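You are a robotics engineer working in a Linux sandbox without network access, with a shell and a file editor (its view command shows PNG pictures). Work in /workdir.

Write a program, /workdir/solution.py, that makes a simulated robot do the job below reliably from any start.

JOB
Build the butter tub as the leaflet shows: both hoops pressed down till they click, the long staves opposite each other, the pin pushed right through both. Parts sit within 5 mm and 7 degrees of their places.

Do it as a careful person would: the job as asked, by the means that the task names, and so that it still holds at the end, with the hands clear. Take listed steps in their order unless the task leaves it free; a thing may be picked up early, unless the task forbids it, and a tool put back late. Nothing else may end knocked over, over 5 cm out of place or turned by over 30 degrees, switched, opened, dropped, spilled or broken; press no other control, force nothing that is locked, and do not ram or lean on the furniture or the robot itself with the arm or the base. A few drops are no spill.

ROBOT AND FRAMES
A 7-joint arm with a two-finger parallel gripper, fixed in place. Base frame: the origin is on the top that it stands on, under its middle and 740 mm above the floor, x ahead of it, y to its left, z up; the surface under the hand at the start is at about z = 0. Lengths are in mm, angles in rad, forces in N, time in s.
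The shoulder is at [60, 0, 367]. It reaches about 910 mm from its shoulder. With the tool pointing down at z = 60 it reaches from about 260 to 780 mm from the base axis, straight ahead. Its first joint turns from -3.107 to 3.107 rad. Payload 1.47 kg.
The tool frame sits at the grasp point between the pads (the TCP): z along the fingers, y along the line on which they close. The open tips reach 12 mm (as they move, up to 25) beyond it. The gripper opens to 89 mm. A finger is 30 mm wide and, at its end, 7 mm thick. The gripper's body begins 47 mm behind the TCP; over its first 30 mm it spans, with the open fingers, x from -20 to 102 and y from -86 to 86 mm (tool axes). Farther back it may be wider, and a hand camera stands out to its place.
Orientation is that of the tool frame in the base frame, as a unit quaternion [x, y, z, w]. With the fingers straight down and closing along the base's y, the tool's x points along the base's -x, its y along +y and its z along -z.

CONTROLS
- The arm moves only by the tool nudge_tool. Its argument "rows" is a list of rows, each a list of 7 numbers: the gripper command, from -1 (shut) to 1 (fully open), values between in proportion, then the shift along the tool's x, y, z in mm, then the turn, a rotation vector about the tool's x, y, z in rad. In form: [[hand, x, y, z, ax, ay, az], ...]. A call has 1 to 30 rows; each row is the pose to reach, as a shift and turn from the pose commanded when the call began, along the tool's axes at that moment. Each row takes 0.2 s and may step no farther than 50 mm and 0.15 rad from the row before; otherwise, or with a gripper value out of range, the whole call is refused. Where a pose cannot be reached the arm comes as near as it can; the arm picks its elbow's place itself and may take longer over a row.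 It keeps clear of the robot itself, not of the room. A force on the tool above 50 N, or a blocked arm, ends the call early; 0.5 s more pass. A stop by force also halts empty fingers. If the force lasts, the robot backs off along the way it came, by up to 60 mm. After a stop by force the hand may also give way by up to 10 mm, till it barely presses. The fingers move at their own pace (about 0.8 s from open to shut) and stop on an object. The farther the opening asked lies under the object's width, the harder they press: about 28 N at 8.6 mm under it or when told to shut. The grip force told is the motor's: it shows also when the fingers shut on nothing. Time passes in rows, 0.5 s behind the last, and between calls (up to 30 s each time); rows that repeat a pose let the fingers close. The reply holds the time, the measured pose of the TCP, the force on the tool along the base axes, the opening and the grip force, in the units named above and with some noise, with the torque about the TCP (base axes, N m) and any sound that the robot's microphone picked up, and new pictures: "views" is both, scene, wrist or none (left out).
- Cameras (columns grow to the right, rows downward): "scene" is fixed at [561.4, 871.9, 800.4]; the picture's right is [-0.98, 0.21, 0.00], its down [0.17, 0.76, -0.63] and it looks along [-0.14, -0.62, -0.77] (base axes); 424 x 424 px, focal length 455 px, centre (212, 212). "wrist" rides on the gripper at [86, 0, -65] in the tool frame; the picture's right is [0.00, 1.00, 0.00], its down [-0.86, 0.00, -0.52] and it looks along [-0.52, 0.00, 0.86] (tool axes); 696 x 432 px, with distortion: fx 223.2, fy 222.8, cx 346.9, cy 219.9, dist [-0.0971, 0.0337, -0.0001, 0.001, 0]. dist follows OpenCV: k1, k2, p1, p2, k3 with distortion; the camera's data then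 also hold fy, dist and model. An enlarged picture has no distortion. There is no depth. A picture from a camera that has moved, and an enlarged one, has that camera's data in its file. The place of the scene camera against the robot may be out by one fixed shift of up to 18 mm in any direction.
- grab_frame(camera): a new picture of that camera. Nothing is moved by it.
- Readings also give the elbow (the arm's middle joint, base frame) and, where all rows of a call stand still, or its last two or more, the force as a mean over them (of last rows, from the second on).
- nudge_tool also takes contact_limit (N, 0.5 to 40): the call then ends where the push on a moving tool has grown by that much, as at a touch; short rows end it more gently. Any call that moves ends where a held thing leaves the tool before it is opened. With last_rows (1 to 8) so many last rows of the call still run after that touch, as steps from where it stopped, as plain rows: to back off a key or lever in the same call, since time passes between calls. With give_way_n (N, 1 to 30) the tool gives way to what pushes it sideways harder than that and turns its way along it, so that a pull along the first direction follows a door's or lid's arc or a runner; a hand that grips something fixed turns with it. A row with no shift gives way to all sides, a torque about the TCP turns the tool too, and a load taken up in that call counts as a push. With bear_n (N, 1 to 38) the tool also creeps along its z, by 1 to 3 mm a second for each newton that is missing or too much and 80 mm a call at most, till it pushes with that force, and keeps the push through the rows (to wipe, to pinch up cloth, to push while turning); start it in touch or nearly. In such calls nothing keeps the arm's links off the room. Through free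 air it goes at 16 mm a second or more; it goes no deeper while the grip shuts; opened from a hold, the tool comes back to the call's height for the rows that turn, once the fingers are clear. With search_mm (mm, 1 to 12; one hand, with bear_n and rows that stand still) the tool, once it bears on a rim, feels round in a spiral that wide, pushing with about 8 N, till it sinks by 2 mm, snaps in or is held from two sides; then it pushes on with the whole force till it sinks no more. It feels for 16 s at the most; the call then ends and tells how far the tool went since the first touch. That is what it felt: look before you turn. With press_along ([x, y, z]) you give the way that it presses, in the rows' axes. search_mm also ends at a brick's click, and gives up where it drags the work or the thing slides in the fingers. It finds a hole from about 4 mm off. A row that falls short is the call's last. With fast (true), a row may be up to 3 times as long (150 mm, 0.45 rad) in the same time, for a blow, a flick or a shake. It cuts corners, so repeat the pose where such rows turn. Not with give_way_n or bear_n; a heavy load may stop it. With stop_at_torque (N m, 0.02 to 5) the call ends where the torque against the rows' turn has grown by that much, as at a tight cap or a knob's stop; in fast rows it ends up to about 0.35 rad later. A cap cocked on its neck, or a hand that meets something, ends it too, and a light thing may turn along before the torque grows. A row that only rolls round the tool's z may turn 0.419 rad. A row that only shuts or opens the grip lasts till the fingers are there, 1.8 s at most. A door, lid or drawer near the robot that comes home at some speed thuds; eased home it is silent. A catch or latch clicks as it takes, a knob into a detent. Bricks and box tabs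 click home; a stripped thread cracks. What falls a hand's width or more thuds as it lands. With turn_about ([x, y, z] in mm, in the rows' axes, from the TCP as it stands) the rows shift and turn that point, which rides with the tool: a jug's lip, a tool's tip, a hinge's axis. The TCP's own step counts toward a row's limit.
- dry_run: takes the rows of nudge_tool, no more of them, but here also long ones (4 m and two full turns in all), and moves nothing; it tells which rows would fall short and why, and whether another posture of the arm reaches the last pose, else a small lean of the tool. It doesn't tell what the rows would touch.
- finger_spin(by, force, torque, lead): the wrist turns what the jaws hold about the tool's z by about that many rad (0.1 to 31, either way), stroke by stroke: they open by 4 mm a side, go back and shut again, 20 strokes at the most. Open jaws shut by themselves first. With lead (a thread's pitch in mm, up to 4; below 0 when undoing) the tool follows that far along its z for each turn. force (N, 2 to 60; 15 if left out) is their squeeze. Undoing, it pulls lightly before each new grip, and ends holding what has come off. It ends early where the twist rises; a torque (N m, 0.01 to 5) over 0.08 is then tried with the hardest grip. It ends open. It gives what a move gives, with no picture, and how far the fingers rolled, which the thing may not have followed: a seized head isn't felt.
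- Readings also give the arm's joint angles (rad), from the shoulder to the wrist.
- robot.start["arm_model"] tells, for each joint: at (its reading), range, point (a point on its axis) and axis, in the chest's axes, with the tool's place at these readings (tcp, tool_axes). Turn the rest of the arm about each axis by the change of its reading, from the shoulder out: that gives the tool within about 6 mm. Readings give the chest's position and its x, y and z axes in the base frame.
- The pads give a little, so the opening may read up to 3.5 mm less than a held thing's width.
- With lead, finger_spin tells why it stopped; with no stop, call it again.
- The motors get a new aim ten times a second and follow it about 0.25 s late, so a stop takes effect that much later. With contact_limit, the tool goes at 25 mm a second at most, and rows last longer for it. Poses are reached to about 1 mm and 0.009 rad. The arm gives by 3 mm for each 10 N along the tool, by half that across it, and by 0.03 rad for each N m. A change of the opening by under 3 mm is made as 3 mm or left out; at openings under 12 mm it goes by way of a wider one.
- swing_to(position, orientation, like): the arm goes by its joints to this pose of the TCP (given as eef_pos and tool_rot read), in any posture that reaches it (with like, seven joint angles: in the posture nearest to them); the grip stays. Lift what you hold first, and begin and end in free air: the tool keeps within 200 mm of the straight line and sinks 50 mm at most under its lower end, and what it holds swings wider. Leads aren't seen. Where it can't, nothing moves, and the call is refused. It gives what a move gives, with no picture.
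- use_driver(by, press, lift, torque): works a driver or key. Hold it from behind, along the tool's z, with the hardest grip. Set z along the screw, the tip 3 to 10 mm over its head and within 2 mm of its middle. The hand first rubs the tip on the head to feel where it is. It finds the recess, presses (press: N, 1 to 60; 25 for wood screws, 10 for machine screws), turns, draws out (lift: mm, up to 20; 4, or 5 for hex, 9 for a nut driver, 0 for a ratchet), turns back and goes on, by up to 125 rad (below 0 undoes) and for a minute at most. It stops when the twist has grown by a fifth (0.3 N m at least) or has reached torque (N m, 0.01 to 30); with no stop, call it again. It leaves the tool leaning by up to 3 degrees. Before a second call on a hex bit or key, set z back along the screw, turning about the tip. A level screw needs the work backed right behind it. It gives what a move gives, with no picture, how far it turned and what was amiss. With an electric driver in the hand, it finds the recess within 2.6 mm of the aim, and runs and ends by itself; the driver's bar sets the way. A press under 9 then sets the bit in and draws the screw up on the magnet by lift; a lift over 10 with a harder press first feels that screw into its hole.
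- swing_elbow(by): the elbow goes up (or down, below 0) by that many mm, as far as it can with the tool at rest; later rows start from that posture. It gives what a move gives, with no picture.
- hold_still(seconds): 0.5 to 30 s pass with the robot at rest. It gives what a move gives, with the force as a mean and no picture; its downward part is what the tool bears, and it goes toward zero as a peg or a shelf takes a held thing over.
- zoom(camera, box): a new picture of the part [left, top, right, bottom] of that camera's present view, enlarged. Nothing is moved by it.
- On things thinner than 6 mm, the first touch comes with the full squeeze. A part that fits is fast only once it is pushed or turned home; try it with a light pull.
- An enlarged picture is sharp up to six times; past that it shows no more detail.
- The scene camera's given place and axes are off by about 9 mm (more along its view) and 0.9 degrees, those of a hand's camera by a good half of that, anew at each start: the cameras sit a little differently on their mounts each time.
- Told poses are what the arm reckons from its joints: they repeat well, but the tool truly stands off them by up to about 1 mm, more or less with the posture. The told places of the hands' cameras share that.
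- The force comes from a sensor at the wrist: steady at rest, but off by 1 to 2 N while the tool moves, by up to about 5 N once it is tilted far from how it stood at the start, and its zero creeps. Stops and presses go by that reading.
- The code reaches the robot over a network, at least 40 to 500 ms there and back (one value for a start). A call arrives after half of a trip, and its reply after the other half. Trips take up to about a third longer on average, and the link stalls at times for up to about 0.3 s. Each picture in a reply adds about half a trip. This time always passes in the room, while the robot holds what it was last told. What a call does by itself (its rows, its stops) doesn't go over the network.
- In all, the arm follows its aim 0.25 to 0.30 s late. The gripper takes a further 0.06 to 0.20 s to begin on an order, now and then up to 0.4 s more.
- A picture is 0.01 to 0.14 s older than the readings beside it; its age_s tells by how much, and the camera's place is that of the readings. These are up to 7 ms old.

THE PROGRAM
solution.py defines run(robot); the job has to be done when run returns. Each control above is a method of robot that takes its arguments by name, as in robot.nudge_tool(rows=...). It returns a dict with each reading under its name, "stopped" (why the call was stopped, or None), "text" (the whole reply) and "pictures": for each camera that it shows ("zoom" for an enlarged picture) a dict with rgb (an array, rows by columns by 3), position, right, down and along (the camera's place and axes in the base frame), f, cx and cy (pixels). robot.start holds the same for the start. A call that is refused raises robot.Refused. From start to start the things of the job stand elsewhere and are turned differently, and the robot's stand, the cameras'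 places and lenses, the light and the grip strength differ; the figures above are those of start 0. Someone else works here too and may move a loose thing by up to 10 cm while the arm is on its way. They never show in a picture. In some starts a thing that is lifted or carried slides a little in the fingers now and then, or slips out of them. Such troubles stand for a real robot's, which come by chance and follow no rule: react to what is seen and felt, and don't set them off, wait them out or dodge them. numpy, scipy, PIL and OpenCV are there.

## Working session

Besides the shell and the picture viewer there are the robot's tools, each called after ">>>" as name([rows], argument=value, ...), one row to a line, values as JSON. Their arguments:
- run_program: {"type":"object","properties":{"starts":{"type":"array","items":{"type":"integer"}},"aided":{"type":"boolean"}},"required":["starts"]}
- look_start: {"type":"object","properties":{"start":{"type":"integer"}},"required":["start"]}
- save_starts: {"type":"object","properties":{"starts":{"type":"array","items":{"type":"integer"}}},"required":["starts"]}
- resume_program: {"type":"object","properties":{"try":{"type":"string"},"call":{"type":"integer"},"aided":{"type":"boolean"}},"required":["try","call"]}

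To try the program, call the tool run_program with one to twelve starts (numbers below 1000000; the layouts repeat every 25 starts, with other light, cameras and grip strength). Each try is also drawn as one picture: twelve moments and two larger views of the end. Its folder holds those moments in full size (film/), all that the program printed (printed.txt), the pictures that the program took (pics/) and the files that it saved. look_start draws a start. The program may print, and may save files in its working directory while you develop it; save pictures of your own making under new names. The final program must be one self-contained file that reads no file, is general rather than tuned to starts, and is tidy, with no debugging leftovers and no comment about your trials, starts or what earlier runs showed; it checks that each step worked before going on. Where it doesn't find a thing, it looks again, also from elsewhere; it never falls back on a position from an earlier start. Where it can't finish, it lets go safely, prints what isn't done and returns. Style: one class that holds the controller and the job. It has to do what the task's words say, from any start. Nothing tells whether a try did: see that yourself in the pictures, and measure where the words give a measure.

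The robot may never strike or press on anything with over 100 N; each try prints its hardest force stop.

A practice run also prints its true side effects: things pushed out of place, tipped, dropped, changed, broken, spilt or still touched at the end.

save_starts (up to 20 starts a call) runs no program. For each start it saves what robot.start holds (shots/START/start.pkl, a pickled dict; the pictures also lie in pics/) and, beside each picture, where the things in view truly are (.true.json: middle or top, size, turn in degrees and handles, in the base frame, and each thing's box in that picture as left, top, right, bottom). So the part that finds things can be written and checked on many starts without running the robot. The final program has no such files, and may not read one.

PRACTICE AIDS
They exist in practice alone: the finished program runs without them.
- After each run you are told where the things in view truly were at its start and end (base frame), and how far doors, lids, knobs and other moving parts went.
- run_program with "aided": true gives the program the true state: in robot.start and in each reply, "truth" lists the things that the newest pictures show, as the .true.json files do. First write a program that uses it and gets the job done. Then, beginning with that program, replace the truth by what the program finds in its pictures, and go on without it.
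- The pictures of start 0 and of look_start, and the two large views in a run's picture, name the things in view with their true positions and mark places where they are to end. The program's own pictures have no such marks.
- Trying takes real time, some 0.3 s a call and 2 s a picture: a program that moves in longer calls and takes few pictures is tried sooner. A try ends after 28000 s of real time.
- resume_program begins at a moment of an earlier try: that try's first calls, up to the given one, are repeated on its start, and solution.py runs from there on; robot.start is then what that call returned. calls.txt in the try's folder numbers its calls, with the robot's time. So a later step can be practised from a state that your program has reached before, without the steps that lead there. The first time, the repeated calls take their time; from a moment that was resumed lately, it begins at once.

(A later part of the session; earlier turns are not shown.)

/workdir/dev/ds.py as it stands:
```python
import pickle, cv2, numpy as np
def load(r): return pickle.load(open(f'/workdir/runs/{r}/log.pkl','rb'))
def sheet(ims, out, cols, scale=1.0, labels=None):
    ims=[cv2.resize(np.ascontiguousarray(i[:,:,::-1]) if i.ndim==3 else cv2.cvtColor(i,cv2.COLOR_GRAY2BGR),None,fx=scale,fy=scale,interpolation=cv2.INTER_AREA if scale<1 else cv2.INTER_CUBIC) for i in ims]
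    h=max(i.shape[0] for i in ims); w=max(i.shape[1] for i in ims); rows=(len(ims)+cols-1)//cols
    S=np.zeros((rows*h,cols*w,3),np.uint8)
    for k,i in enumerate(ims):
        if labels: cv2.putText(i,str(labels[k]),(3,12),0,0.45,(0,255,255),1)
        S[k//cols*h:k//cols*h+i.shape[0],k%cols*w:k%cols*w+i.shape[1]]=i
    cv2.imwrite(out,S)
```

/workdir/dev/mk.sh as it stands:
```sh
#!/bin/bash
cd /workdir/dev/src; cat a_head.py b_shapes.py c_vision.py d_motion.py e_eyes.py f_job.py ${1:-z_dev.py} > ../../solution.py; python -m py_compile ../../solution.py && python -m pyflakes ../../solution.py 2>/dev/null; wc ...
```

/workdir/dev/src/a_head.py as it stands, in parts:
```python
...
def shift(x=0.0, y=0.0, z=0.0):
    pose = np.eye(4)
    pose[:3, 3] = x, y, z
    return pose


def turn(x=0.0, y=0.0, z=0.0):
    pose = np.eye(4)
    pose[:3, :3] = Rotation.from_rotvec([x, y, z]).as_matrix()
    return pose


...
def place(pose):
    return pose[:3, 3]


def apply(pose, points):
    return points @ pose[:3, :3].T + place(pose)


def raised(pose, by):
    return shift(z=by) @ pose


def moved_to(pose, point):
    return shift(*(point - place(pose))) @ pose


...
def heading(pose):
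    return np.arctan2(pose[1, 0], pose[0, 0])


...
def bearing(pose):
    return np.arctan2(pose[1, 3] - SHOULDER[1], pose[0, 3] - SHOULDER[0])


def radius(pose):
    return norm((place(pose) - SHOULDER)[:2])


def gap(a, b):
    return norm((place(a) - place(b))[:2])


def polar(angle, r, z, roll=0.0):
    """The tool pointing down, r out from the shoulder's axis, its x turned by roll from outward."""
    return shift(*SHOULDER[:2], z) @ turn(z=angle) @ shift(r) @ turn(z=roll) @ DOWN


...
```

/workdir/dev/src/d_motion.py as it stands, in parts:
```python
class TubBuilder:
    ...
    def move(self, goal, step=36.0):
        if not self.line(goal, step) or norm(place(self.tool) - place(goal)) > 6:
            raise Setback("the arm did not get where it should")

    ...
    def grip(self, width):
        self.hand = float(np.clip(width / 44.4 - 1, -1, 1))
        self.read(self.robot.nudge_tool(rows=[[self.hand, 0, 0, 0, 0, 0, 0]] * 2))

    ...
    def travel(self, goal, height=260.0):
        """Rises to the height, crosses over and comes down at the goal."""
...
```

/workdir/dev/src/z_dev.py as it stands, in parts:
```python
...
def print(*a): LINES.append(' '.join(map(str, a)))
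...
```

```bash
cd /workdir/dev; cat > t11.py <<'E'
from lab import *
import json
for s in range(25):
    T={}
    for c in ('scene','wrist'):
        j=json.load(open(f'../shots/{s}/pics/000_{c}.true.json')); j=j if isinstance(j,list) else j['things']
        for t in j: T[t['name']]=t
    g=lambda n:shift(*T[n]['centre'][:2])@turn(z=np.radians(T[n]['yaw'])) if n in T else None
    tub=g('tub bottom')
    if tub is None: print(s,'no tub'); continue
    f=lambda n:(lambda p:'%-18s'%('-' if p is None else '%d,%d,%d r%d'%(*(inv(tub)@p)[:2,3],np.degrees(heading(inv(tub)@p)),radius(p))))(g(n))
    L=g('tub leaflet'); d=''
    if L is not None and g('locking pin') is not None: d=int(gap(L@shift(210),g('locking pin')))
    print(s,'j1',(inv(tub)@shift(60))[:2,3].astype(int),'pin',f('locking pin'),'rest',f('pin rest'),'leaf',f('tub leaflet'),d)
E
python t11.py; python -c "
from ds import *
L=load('046_start28')['log'];K=load('046_start49')['log']
def crop(L,i,x0,y0,x1,y1,s): return cv2.resize(L[i]['pic']['rgb'][y0:y1,x0:x1],None,fx=s,fy=s,interpolation=cv2.INTER_CUBIC)
sheet([crop(L,15,150,40,550,400,1.3),crop(L,19,250,80,450,260,2.6),crop(K,29,330,120,530,350,2.1)],'a.png',3)"
```

```text
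0 j1 [ 187 -177] pin 212,135,19 r314    rest -                  leaf -                  
1 j1 [ 229 -210] pin 267,134,12 r346    rest -                  leaf -                  
2 j1 [ 237 -227] pin 190,204,8 r434     rest 186,203,8 r434     leaf -135,284,0 r633    142
3 j1 [  87 -227] pin 280,114,0 r392     rest 277,114,0 r391     leaf -125,255,-9 r528   226
4 j1 [ 137 -177] pin 315,183,-176 r402  rest -                  leaf -115,238,4 r486    233
5 j1 [  87 -227] pin 200,132,-4 r377    rest 197,133,-4 r377    leaf -149,286,0 r566    210
6 j1 [ 188 -227] pin 212,124,13 r352    rest -                  leaf -                  
7 j1 [  87 -227] pin 203,159,27 r404    rest -                  leaf -129,309,1 r578    199
8 no tub
9 j1 [-170 -209] pin 289,214,-158 r625  rest 220,119,0 r510     leaf -                  
10 j1 [ -70 -210] pin 187,191,36 r477    rest 185,189,36 r474    leaf -143,278,-3 r493   142
11 j1 [ 170 -270] pin -                  rest -                  leaf -                  
12 j1 [  87 -227] pin 234,118,4 r375     rest -                  leaf 0,280,1 r516       171
13 j1 [ 129 -210] pin 220,86,-9 r310     rest -                  leaf -105,293,0 r556    237
14 j1 [ 137 -227] pin 121,118,-4 r346    rest 118,119,-4 r347    leaf -95,299,0 r575     184
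15 j1 [ 229 -210] pin 260,110,8 r322     rest -                  leaf -48,312,0 r591     227
16 j1 [ 137 -227] pin 282,217,-176 r468  rest 219,120,0 r357     leaf -78,301,-4 r571    166
17 j1 [ 188 -227] pin 321,216,-173 r463  rest 220,120,0 r349     leaf -72,302,-2 r590    198
18 j1 [  87 -227] pin 234,113,-1 r371    rest 231,113,-1 r370    leaf -13,282,-9 r519    141
19 j1 [-170 -209] pin 262,164,-176 r572  rest -                  leaf -124,304,-3 r515   218
20 j1 [ 188 -227] pin 219,99,-20 r328    rest 217,101,-20 r330   leaf -53,280,0 r562     195
21 j1 [  87 -227] pin 210,152,19 r399    rest -                  leaf -                  
22 no tub
23 j1 [ -70 -210] pin 261,64,20 r430     rest -                  leaf -85,287,6 r497     283
24 no tub
```

View /workdir/dev/a.png

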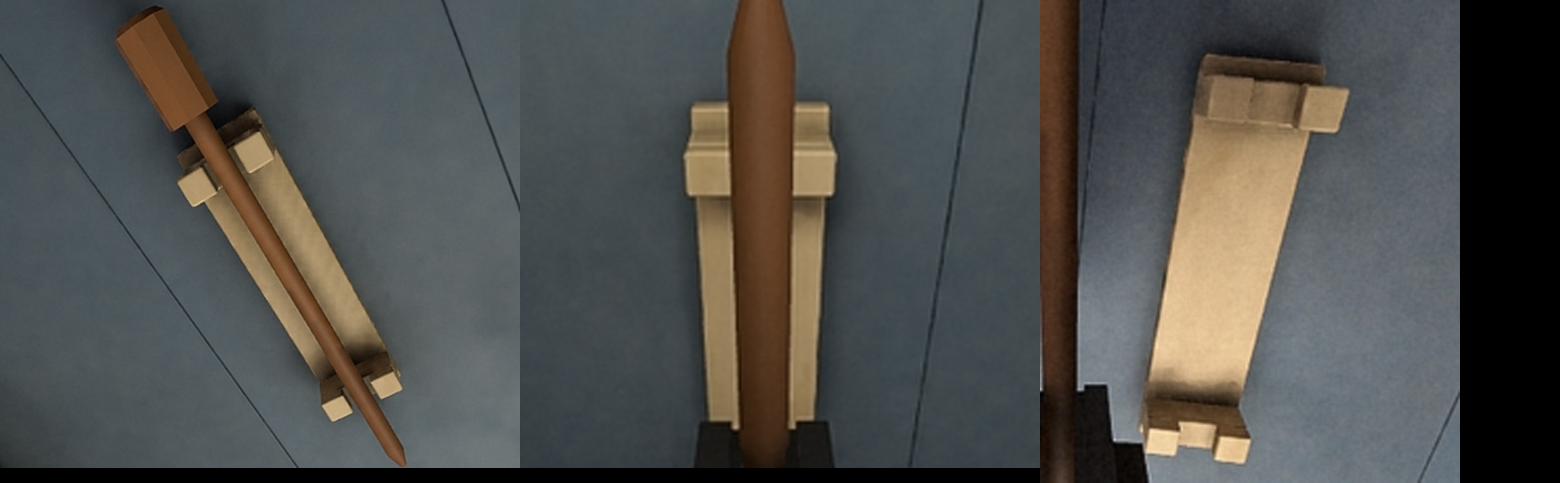

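```bash
cd /workdir; grep -B7 -A1 "thud" runs/046_start49/log.txt | cut -c1-150; grep EVENT runs/046_start49/log.txt | cut -c1-60; echo; grep -B1 "EVENT" runs/047_start5*/log.txt | grep hold | cut -c1-170; cat runs/047_start51/calls.txt | awk '$0~/8[34][0-9]\./' | cut -c1-200 | head; tail -3 runs/046_start49/calls.txt | cut -c1-200; grep -c . runs/046_start49/calls.txt
```

```text
    held short stave [-0.91 -0.2   4.19] tilt 1 0.3 open 13.3 z 275 [-0.13  0.33 -0.15  1.78  0.07  1.04 -1.87]
EVENT slide short stave [-0.91 -0.2   4.19] {'name': 'short stave', 'centre': [594.0, -142.0, 227.0], 'size': [51.0, 15.0, 100.0], 'yaw': 90.0, 'tilt'
    held short stave [-0.09 -0.21 -0.  ] tilt 1 0.3 open 13.3 z 150 [-0.15  0.51 -0.12  1.89  0.1   0.74 -1.9 ]
     stave proud 0.3 [0.8, 0.0, 0.1]
  ->  short stave (array([-1.45,  0.  ,  0.  ]), 0, 0)
     choose -25.8 0
    held short stave [-0.72 -0.18 -0.4 ] tilt 0 0.3 open 13.3 z 237 [ 0.13 -0.66  0.04  2.89  0.03  0.91 -2.08]
   !! heard: thud [313.7  42.1 273.9] [ 0.13 -0.73  0.03  2.81  0.02  1.06 -2.07] 9.5
   !! stopped in row 1: the held thing left the tool; the commanded pose is now the measured one [315.9  41.6 273.8] [ 0.13 -0.72  0.03  2.81  0.03  1
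EVENT moved (track) wide hoop [ 576. -339.    0.] [ 644.  -3
EVENT moved (find) wide hoop [ 576. -339.    0.] {'name': 'w
EVENT slide short stave [-0.42  0.76  5.4 ] {'name': 'short 
EVENT slide short stave [-0.91 -0.2   4.19] {'name': 'short 

runs/047_start51/log.txt-  [24 t147] hold locking pin d [-1.5 -0.2  5.2] [-0.6  6.8  0. ] 0.65 0.52 0.65 err [-1.9 -0.8  6.2] tilt 7/4 BAD
runs/047_start51/log.txt-  [28 t202] hold locking pin d [-0.8 -0.3 -1.5] [-0.4  1.6  0.7] 0.63 0.55 0.63 err [-1.  -0.3 -1.4] tilt 2/0
runs/047_start51/log.txt-  [47 t352] hold short stave d [-1.6  1.6 -4.8] [ 0.5  1.3 -0.2] 0.7 0.54 0.7 err [-0.6  0.5  0.3] tilt 1/1
runs/047_start51/log.txt-  [99 t764] hold locking pin d [ 1.9  0.1 -0.7] [ 0.1 -3.3  0. ] 0.62 0.55 0.62 err [-0.  -0.7 -2.2] tilt 5/2
runs/047_start51/log.txt-  [104 t836] hold locking pin d [-0.1  0.  -4.2] [-0.1 -1.7 -0.2] 0.64 0.55 0.64 err [-1.2 -0.3 -4.3] tilt 3/23 BAD
runs/047_start53/log.txt-  [32 t186] hold locking pin d [-1.3 -0.3  2.8] [ 0.7 -2.8  0. ] 0.8 0.68 0.8 err [-2.1 -0.2  3.5] tilt 3/0 BAD
483 831.4 s nudge_tool
484 833.2 s nudge_tool
485 835.0 s nudge_tool
486 836.3 s nudge_tool
487 836.8 s zoom
488 838.3 s nudge_tool
489 842.1 s nudge_tool
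490 843.0 s nudge_tool
491 844.8 s nudge_tool
492 846.2 s nudge_tool
323 427.2 s nudge_tool
324 427.4 s grab_frame
325 427.6 s grab_frame
325
```

```bash
cd /workdir/dev; sed -n '476,483p' ../runs/047_start51/calls.txt | tr '\n' ' '; cat > src/z_x.py <<'E'
np.set_printoptions(precision=1, suppress=True, linewidth=170)
class X(TubBuilder):
    def start_camera(self, p): pass
    def note(self, *a): pass
def run(robot):
    robot.start.setdefault('pictures', {}); robot.start['pictures'].setdefault('wrist', None)
    b = X(robot); b.hand = 32 / 44.4 - 1; print(place(b.tool), b.opening)
    b.move(raised(b.tool, -16), 20); b.grip(0); print(b.opening)
    def pin():
        r = robot.grab_frame(camera='wrist'); t = [t for t in r['truth'] if t['name'] == 'locking pin']
        print(r['clock'], t and (apply(inv(b.tool), np.array(t[0]['centre'])), t[0]['foot_top_z']), b.opening, b.sounds)
    b.move(raised(b.tool, 26), 8); b.move(raised(b.tool, 50)); pin()
    for k in range(6):
        a = (-0.75, 0.3)[k % 2]
        b.travel(moved_to(turn(z=a - bearing(b.tool)) @ b.tool, place(polar(a, 400, 216))), 216); pin()
E
./mk.sh z_x.py
```

```text
476 820.0 s nudge_tool 477 821.2 s nudge_tool 478 825.5 s nudge_tool 479 825.9 s zoom 480 827.6 s nudge_tool 481 828.1 s zoom 482 829.6 s nudge_tool 483 831.4 s nudge_tool 1175 ../../solution.py
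```

>>> resume_program(try="047_start51", call=483, aided=true)

```text
start 51: the program crashed; ended at 838 s after 5 calls; force stops 0; side effects: bt pin is still touched; picture: runs/048_start51/film.png
truly, at the start (base frame, mm): long stave middle [397.0, 580.0, 77.0], turned -86.0 degrees; short stave middle [308.0, 573.0, 58.0], turned -86.0 degrees; short stave middle [312.0, 504.0, 58.0], turned -86.0 degrees; short stave middle [317.0, 434.0, 58.0], turned -86.0 degrees; long stave middle [411.0, 370.0, 77.0], turned -86.0 degrees; short stave middle [322.0, 364.0, 58.0], turned -86.0 degrees; short stave middle [402.0, 510.0, 58.0], turned -86.0 degrees; short stave middle [407.0, 440.0, 58.0], turned -86.0 degrees; tub lid middle [168.0, 701.0, 17.0], turned -1.0 degrees; locking pin middle [405.0, -37.0, 22.0], turned -77.0 degrees; wide hoop middle [272.0, 54.0, 14.0], turned -85.0 degrees; narrow hoop middle [205.0, -139.0, 10.0], turned -61.0 degrees; tub bottom middle [270.0, 230.0, 15.0], turned -90.0 degrees; stave stand middle [359.0, 472.0, 11.0], turned -86.0 degrees; tub leaflet middle [565.0, 291.0, 133.0], turned -92.0 degrees
truly, at the end (base frame, mm): long stave middle [271.0, 290.0, 85.0], turned 180.0 degrees; short stave middle [330.0, 230.0, 66.0], turned 90.0 degrees; short stave middle [312.0, 271.0, 66.0], turned 135.0 degrees; short stave middle [229.0, 189.0, 66.0], turned -45.0 degrees; long stave middle [271.0, 170.0, 85.0], turned 0.0 degrees; short stave middle [229.0, 272.0, 66.0], turned -134.0 degrees; short stave middle [312.0, 189.0, 66.0], turned 45.0 degrees; short stave middle [212.0, 230.0, 66.0], turned -90.0 degrees; tub lid middle [168.0, 701.0, 17.0], turned -1.0 degrees; locking pin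 middle [269.0, 233.0, 197.0], turned 1.0 degrees; wide hoop middle [270.0, 230.0, 26.0], turned -86.0 degrees; narrow hoop middle [270.0, 230.0, 104.0], turned 0.0 degrees; tub bottom middle [270.0, 230.0, 15.0], turned -90.0 degrees; tub leaflet middle [565.0, 291.0, 133.0], turned -92.0 degrees; stave stand middle [359.0, 472.0, 11.0], turned -86.0 degrees; pin rest middle [404.0, -33.0, 12.0], turned -77.0 degrees
[267.4 232.  138.5] 31.8
6.6
Traceback (most recent call last):
  File "solution.py", line 1172, in run
    b.move(raised(b.tool, 26), 8); b.move(raised(b.tool, 50)); pin()
                                                               ~~~^^
  File "solution.py", line 1171, in pin
    print(r['clock'], t and (apply(inv(b.tool), np.array(t[0]['centre'])), t[0]['foot_top_z']), b.opening, b.sounds)
          ~^^^^^^^^^
KeyError: 'clock'
```

```bash
cd /workdir/dev; sed -i "s/print(r\['clock'\]/print(b.reply['clock']/" src/z_x.py; ./mk.sh z_x.py
```

```text
1175 ../../solution.py
```

>>> resume_program(try="047_start51", call=483, aided=true)

```text
start 51: the program ran to its end; ended at 866 s after 19 calls; force stops 0; side effects: bt pin is still touched; picture: runs/049_start51/film.png
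truly, at the start (base frame, mm): long stave middle [397.0, 580.0, 77.0], turned -86.0 degrees; short stave middle [308.0, 573.0, 58.0], turned -86.0 degrees; short stave middle [312.0, 504.0, 58.0], turned -86.0 degrees; short stave middle [317.0, 434.0, 58.0], turned -86.0 degrees; long stave middle [411.0, 370.0, 77.0], turned -86.0 degrees; short stave middle [322.0, 364.0, 58.0], turned -86.0 degrees; short stave middle [402.0, 510.0, 58.0], turned -86.0 degrees; short stave middle [407.0, 440.0, 58.0], turned -86.0 degrees; tub lid middle [168.0, 701.0, 17.0], turned -1.0 degrees; locking pin middle [405.0, -37.0, 22.0], turned -77.0 degrees; wide hoop middle [272.0, 54.0, 14.0], turned -85.0 degrees; narrow hoop middle [205.0, -139.0, 10.0], turned -61.0 degrees; tub bottom middle [270.0, 230.0, 15.0], turned -90.0 degrees; stave stand middle [359.0, 472.0, 11.0], turned -86.0 degrees; tub leaflet middle [565.0, 291.0, 133.0], turned -92.0 degrees
truly, at the end (base frame, mm): long stave middle [271.0, 290.0, 85.0], turned 180.0 degrees; short stave middle [330.0, 230.0, 66.0], turned 90.0 degrees; short stave middle [312.0, 271.0, 66.0], turned 135.0 degrees; short stave middle [229.0, 189.0, 66.0], turned -45.0 degrees; long stave middle [271.0, 170.0, 85.0], turned 0.0 degrees; short stave middle [229.0, 272.0, 66.0], turned -134.0 degrees; short stave middle [312.0, 189.0, 66.0], turned 45.0 degrees; short stave middle [212.0, 230.0, 66.0], turned -90.0 degrees; tub lid middle [168.0, 701.0, 17.0], turned -1.0 degrees; locking pin middle [442.0, 118.0, 212.0], turned -31.0 degrees; wide hoop middle [270.0, 230.0, 26.0], turned -86.0 degrees; narrow hoop middle [270.0, 230.0, 104.0], turned 0.0 degrees; tub leaflet middle [565.0, 291.0, 133.0], turned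 -92.0 degrees; pin rest middle [404.0, -33.0, 12.0], turned -77.0 degrees; tub bottom middle [270.0, 230.0, 15.0], turned -90.0 degrees; juniper billet middle [590.0, -150.0, 28.0], turned -92.0 degrees
[267.4 232.  138.5] 31.8
6.6
837.5 (array([ 1.2, -0.4,  1.1]), [184.0, 210.0]) 6.6 []
844.4 (array([ 1.8, -0. ,  1.5]), [201.0, 227.0]) 6.6 []
848.5 (array([2. , 0.1, 1.5]), [201.0, 225.0]) 6.6 []
852.6 (array([0.8, 0.1, 2. ]), [201.0, 226.0]) 6.6 []
856.7 (array([2.4, 0.2, 4.3]), [195.0, 232.0]) 7.3 []
860.7 (array([1.4, 0.6, 3.3]), [195.0, 230.0]) 7.3 []
864.7 (array([1.8, 0.1, 4.4]), [194.0, 230.0]) 7.3 []
```

```bash
cd /workdir; cat dev/mk.sh; cat dev/src/a_head.py dev/src/b_shapes.py
```

```text
#!/bin/bash
cd /workdir/dev/src; cat a_head.py b_shapes.py c_vision.py d_motion.py e_eyes.py f_job.py ${1:-z_dev.py} > ../../solution.py; python -m py_compile ../../solution.py && python -m pyflakes ../../solution.py 2>/dev/null; wc -l ../../solution.py
"""Builds the butter tub: wide hoop, staves, narrow hoop, lid and pin, in the leaflet's order.

Lengths are in mm and angles in rad. A pose is a 4 x 4 matrix in the base frame. The tub's own
frame has its origin on the table under the bottom, x to the right (along the pin) and y to the back.
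"""
from copy import copy

import cv2
import numpy as np
from scipy.optimize import least_squares
from scipy.spatial import cKDTree
from scipy.spatial.transform import Rotation
from numpy.linalg import inv, norm

UP = np.array([0.0, 0.0, 1.0])
SHOULDER = np.array([60.0, 0.0, 367.0])
DOWN = np.diag([1.0, -1.0, -1.0, 1.0])
QUARTER = np.pi / 2
DICE = np.random.default_rng(0)


class Setback(Exception):
    """A step did not come out as it should."""


# ---------------------------------------------------------------- poses

def shift(x=0.0, y=0.0, z=0.0):
    pose = np.eye(4)
    pose[:3, 3] = x, y, z
    return pose


def turn(x=0.0, y=0.0, z=0.0):
    pose = np.eye(4)
    pose[:3, :3] = Rotation.from_rotvec([x, y, z]).as_matrix()
    return pose


def rotation_vector(pose):
    return Rotation.from_matrix(pose[:3, :3]).as_rotvec()


def place(pose):
    return pose[:3, 3]


def apply(pose, points):
    return points @ pose[:3, :3].T + place(pose)


def raised(pose, by):
    return shift(z=by) @ pose


def moved_to(pose, point):
    return shift(*(point - place(pose))) @ pose


def at_height(pose, z):
    return raised(pose, z - pose[2, 3])


def wrap(angle):
    return (angle + np.pi) % (2 * np.pi) - np.pi


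def way(angle):
    return np.array([np.cos(angle), np.sin(angle), 0.0])


def heading(pose):
    return np.arctan2(pose[1, 0], pose[0, 0])


def level(pose):
    return shift(*place(pose)) @ turn(z=heading(pose))


def bearing(pose):
    return np.arctan2(pose[1, 3] - SHOULDER[1], pose[0, 3] - SHOULDER[0])


def radius(pose):
    return norm((place(pose) - SHOULDER)[:2])


def gap(a, b):
    return norm((place(a) - place(b))[:2])


def polar(angle, r, z, roll=0.0):
    """The tool pointing down, r out from the shoulder's axis, its x turned by roll from outward."""
    return shift(*SHOULDER[:2], z) @ turn(z=angle) @ shift(r) @ turn(z=roll) @ DOWN


def least_radius(off):
    """How far out the tool must stay, turned this far from outward, for its camera to clear the shoulder."""
    return np.sqrt(180 ** 2 - (100 * np.sin(off)) ** 2) - 100 * np.cos(off)


def plate_gap(points):
    """How far points keep off the robot's plate, which overhangs the table."""
    return np.max([points[:, 0] - 131, abs(points[:, 1]) - 137, points[:, 2] - 100], axis=0)


# ---------------------------------------------------------------- the parts' shapes
# An edge sample is a row of point, direction and, for a round rod's outline, its signed radius.
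# A solid is a function that tells which points lie inside it.

def arc(r, z, half=np.pi, middle=0.0, step=6.0):
    count = max(3, int(2 * half * r / step))
    a = middle + half * np.linspace(-1, 1, 2 * count + 1)[1::2]
    zero = np.zeros(count)
    return np.c_[r * np.cos(a), r * np.sin(a), zero + z, -np.sin(a), np.cos(a), zero, zero]


def stroke(a, b, step=6.0, rod=0.0):
    a, b = np.array(a, float), np.array(b, float)
    count = max(2, int(norm(b - a) / step))
    t = np.linspace(0, 1, 2 * count + 1)[1::2, None]
    return np.c_[a + t * (b - a), np.tile((b - a) / norm(b - a), (count, 1)), np.zeros(count) + rod]


def rectangle(x, y, z, step=6.0):
    corners = [(x, y, z), (-x, y, z), (-x, -y, z), (x, -y, z)]
    return np.vstack([stroke(corners[k - 1], corners[k], step) for k in range(4)])


def carried(pose, edges):
    return np.c_[apply(pose, edges[:, :3]), edges[:, 3:6] @ pose[:3, :3].T, edges[:, 6]]


def ring(r0, r1, z0, z1, half=np.pi, pose=np.eye(4)):
    def inside(points):
        x, y, z = np.moveaxis(apply(inv(pose), points), -1, 0)
        r = np.hypot(x, y)
        return (r > r0 + 0.4) & (r < r1 - 0.4) & (z > z0) & (z < z1 - 0.4) & (x >= r * np.cos(half - 0.007))
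    return inside


def block(x, y, z0, z1, pose=np.eye(4)):
    def inside(points):
        u, v, z = np.moveaxis(apply(inv(pose), points), -1, 0)
        return (abs(u) < x - 0.4) & (abs(v) < y - 0.4) & (z > z0) & (z < z1 - 0.4)
    return inside


class Part:
    """A thing's shape, its pose once it is known, and how to hold it."""

    def __init__(self, name, edges, solids, turns=True, members=(), **traits):
        self.name, self.edges, self.solids, self.turns, self.members = name, np.vstack(edges), solids, turns, members
        self.low, self.high = self.edges[:, :3].min(0) - 2, self.edges[:, :3].max(0) + 2
        self.pose, self.rests = None, [np.eye(4)]
        vars(self).update(traits)

    def contains(self, points):
        inside = ((points > self.low) & (points < self.high)).all(-1)
        if inside.any():
            inside[inside] = np.any([solid(points[inside]) for solid in self.solids], axis=0)
        return inside

    def looks(self, rest):
        """Of the resting thing: the level edges that show from most places above, points in it and points around it."""
        rays = np.array([UP + 0.4 * way(a) for a in np.arange(5) * 2 * np.pi / 5]) @ rest[:3, :3]
        path = self.edges[:, None, None, :3] + rays[:, None] * np.arange(1.5, 140, 2.5)[:, None]
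        shown = (self.contains(path).any(2).sum(1) < 2) | (self.edges[:, 6] != 0)
        inside = DICE.uniform(self.low, self.high, (8000, 3))
        inside = inside[self.contains(inside)]
        standing = apply(rest, inside)
        around = DICE.uniform(standing.min(0) - 26, standing.max(0) + 26, (2000, 3)) * (1, 1, 0) + standing[:, 2].mean() * UP
        off = cKDTree(standing[:, :2]).query(around[:, :2])[0]
        outline = self.edges[shown & (abs(self.edges[:, 3:6] @ rest[2, :3]) < 0.3)]
        return DICE.permutation(outline), inside, apply(inv(rest), around[(off > 16) & (off < 26)])


def assembly(*parts):
    """Parts taken as one thing, in the frame of the first."""
    places = [inv(parts[0].pose) @ part.pose for part in parts]
    edges = [carried(at, part.edges) for part, at in zip(parts, places)]
    solids = [lambda points, part=part, at=at: part.contains(apply(inv(at), points)) for part, at in zip(parts, places)]
    return Part(parts[0].name, edges, solids, members=parts, pose=parts[0].pose)


def make_fingers(opening):
    """In the tool's frame, and a little too large. The tips reach farther as the fingers close."""
    tip = 25.5 - 12.5 * (max(opening, 0) / 89) ** 2.5
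    solids = [block(110, 90, -90, -46, shift(-50))]
    for side in (1, -1):
        solids += [block(16.5, width / 2 + 1, -46, tip - back, shift(y=side * (opening + width) / 2))
                   for width, back in ((9, 0), (18, 20), (40, 46))]
    return Part("fingers", [rectangle(110, 110, z, 100) for z in (-90, tip)], solids)


def make_plate():
    return Part("plate", [rectangle(131, 137, z, 100) for z in (65, 100)], [block(131, 137, 65, 100)], pose=np.eye(4))


def make_frame():
    edges = [rectangle(96.9, 96.9, 8.2), rectangle(77, 77, 8.2), rectangle(96.9, 96.9, 0)]
    return Part("frame", edges, [block(97, 10, 0, 8, turn(z=k * QUARTER) @ shift(y=87)) for k in range(4)])


def make_bottom():
    steps = [(76, 11.9), (66.7, 15.4), (54.4, 27.5), (52.7, 29.9)]
    edges = [arc(r, z) for r, z in [(76, 0), (54.4, 15.4), *steps]]
    return Part("tub bottom", edges, [ring(-1, r, 0, z) for r, z in steps], turns=False)


def make_hoop(name, inner, outer, height, **traits):
    edges = [arc(inner, 0), arc(outer, 0), arc(inner + 0.4, height - 0.4), arc(outer, height - 0.4)]
    return Part(name, edges, [ring(inner, outer, 0, height - 0.4)], turns=False, height=height, **traits)


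STAVE_RADIUS = 60.45
STAVE_HALF_ANGLE = np.radians(22)
HOLE_HEIGHT = 116.5
PIN_ON_TABLE = shift(z=6.3) @ turn(y=-0.028)
SLOTS = [shift(105 - 70 * (k % 4), 45 if k < 4 else -45) @ turn(z=-QUARTER) for k in range(8)]


def make_stave(length):
    """Origin at the foot, midway between the pads that hold it; x points out of the tub."""
    profile = [(56, 0), (67.3, 0), (67.3, 77.5), (63.8, 77.5), (63.8, length - 3), (61.8, length), (57, length),
               (56, length - 3)]
    edges = [arc(r, z, STAVE_HALF_ANGLE, step=3) for r, z in profile[:-1]]
    for side in (way(STAVE_HALF_ANGLE), way(-STAVE_HALF_ANGLE)):
        corners = [r * side + z * UP for r, z in profile]
        edges += [stroke(a, b, 4 if norm(a - b) > 15 else 1.2) for a, b in zip(corners, np.roll(corners, 1, 0))]
    if length > HOLE_HEIGHT:
        edges += [carried(shift(r, 0, HOLE_HEIGHT) @ turn(y=QUARTER), arc(5, 0, step=2)) for r in (55.8, 63.6)]
    axis = shift(-STAVE_RADIUS)
    solids = [ring(*size, STAVE_HALF_ANGLE, axis)
              for size in ((56, 67.3, 0, 77.5), (56, 63.8, 0, length - 3), (57, 61.8, 0, length))]
    name = "long stave" if length > HOLE_HEIGHT else "short stave"
    return Part(name, [carried(axis, e) for e in edges], solids, height=length, width=13.0)


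def make_stand():
    slots = [carried(slot, rectangle(9.5, 27.5, 22)) for slot in SLOTS]
    return Part("stave stand", [rectangle(140, 65, 22), rectangle(140, 65, 0), *slots], [block(140, 65, 0, 22)], height=146)


def make_lid():
    """The notches lie along x, the cleats along y."""
    notch, edges, solids = 0.474, [], [ring(-1, 54.7, 0, 13.8)]
    for half_turn in (np.eye(4), turn(z=np.pi)):
        outline = [carried(shift(y=26.5), rectangle(6.8, 18.4, z, 4)) for z in (13.8, 31.5)]
        for z in (4.7, 13.8):
            outline += [arc(54.7, z, notch, step=4), arc(66, z, QUARTER - notch, QUARTER, 4)]
            outline += [stroke(54.7 * way(a) + z * UP, 66 * way(a) + z * UP, 2.5) for a in (notch, -notch)]
        edges += [carried(half_turn, e) for e in outline]
        solids += [ring(0, 66, 4.7, 13.8, QUARTER - notch, half_turn @ turn(z=QUARTER)),
                   block(6.8, 18.4, 13, 31.5, half_turn @ shift(y=26.5))]
    return Part("tub lid", edges, solids, height=34, width=13.9)


def make_pin():
    """Origin in the middle, x toward the head."""
    along = turn(y=QUARTER)
    edges = [carried(along, arc(r, x, step=step)) for r, x, step in ((8.6, 93.3, 2), (8.6, 63.8, 2), (1.6, -93.9, 0.7))]
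    for side in (1, -1):
        edges += [stroke((-84, 0, 0), (63.8, 0, 0), 4, 3.75 * side), stroke((63.8, 0, 0), (93.3, 0, 0), 3, 8.6 * side),
                  stroke((-93.9, 0, 0), (-84, 0, 0), 2, side * np.linspace(1.9, 3.5, 4))]
    solids = [ring(-1, 3.75, -84, 65, pose=along), ring(-1, 8.4, 64.2, 93.3, pose=along)]
    return Part("locking pin", edges, solids, height=9, width=7.1, rests=[PIN_ON_TABLE, shift(z=22)])
```

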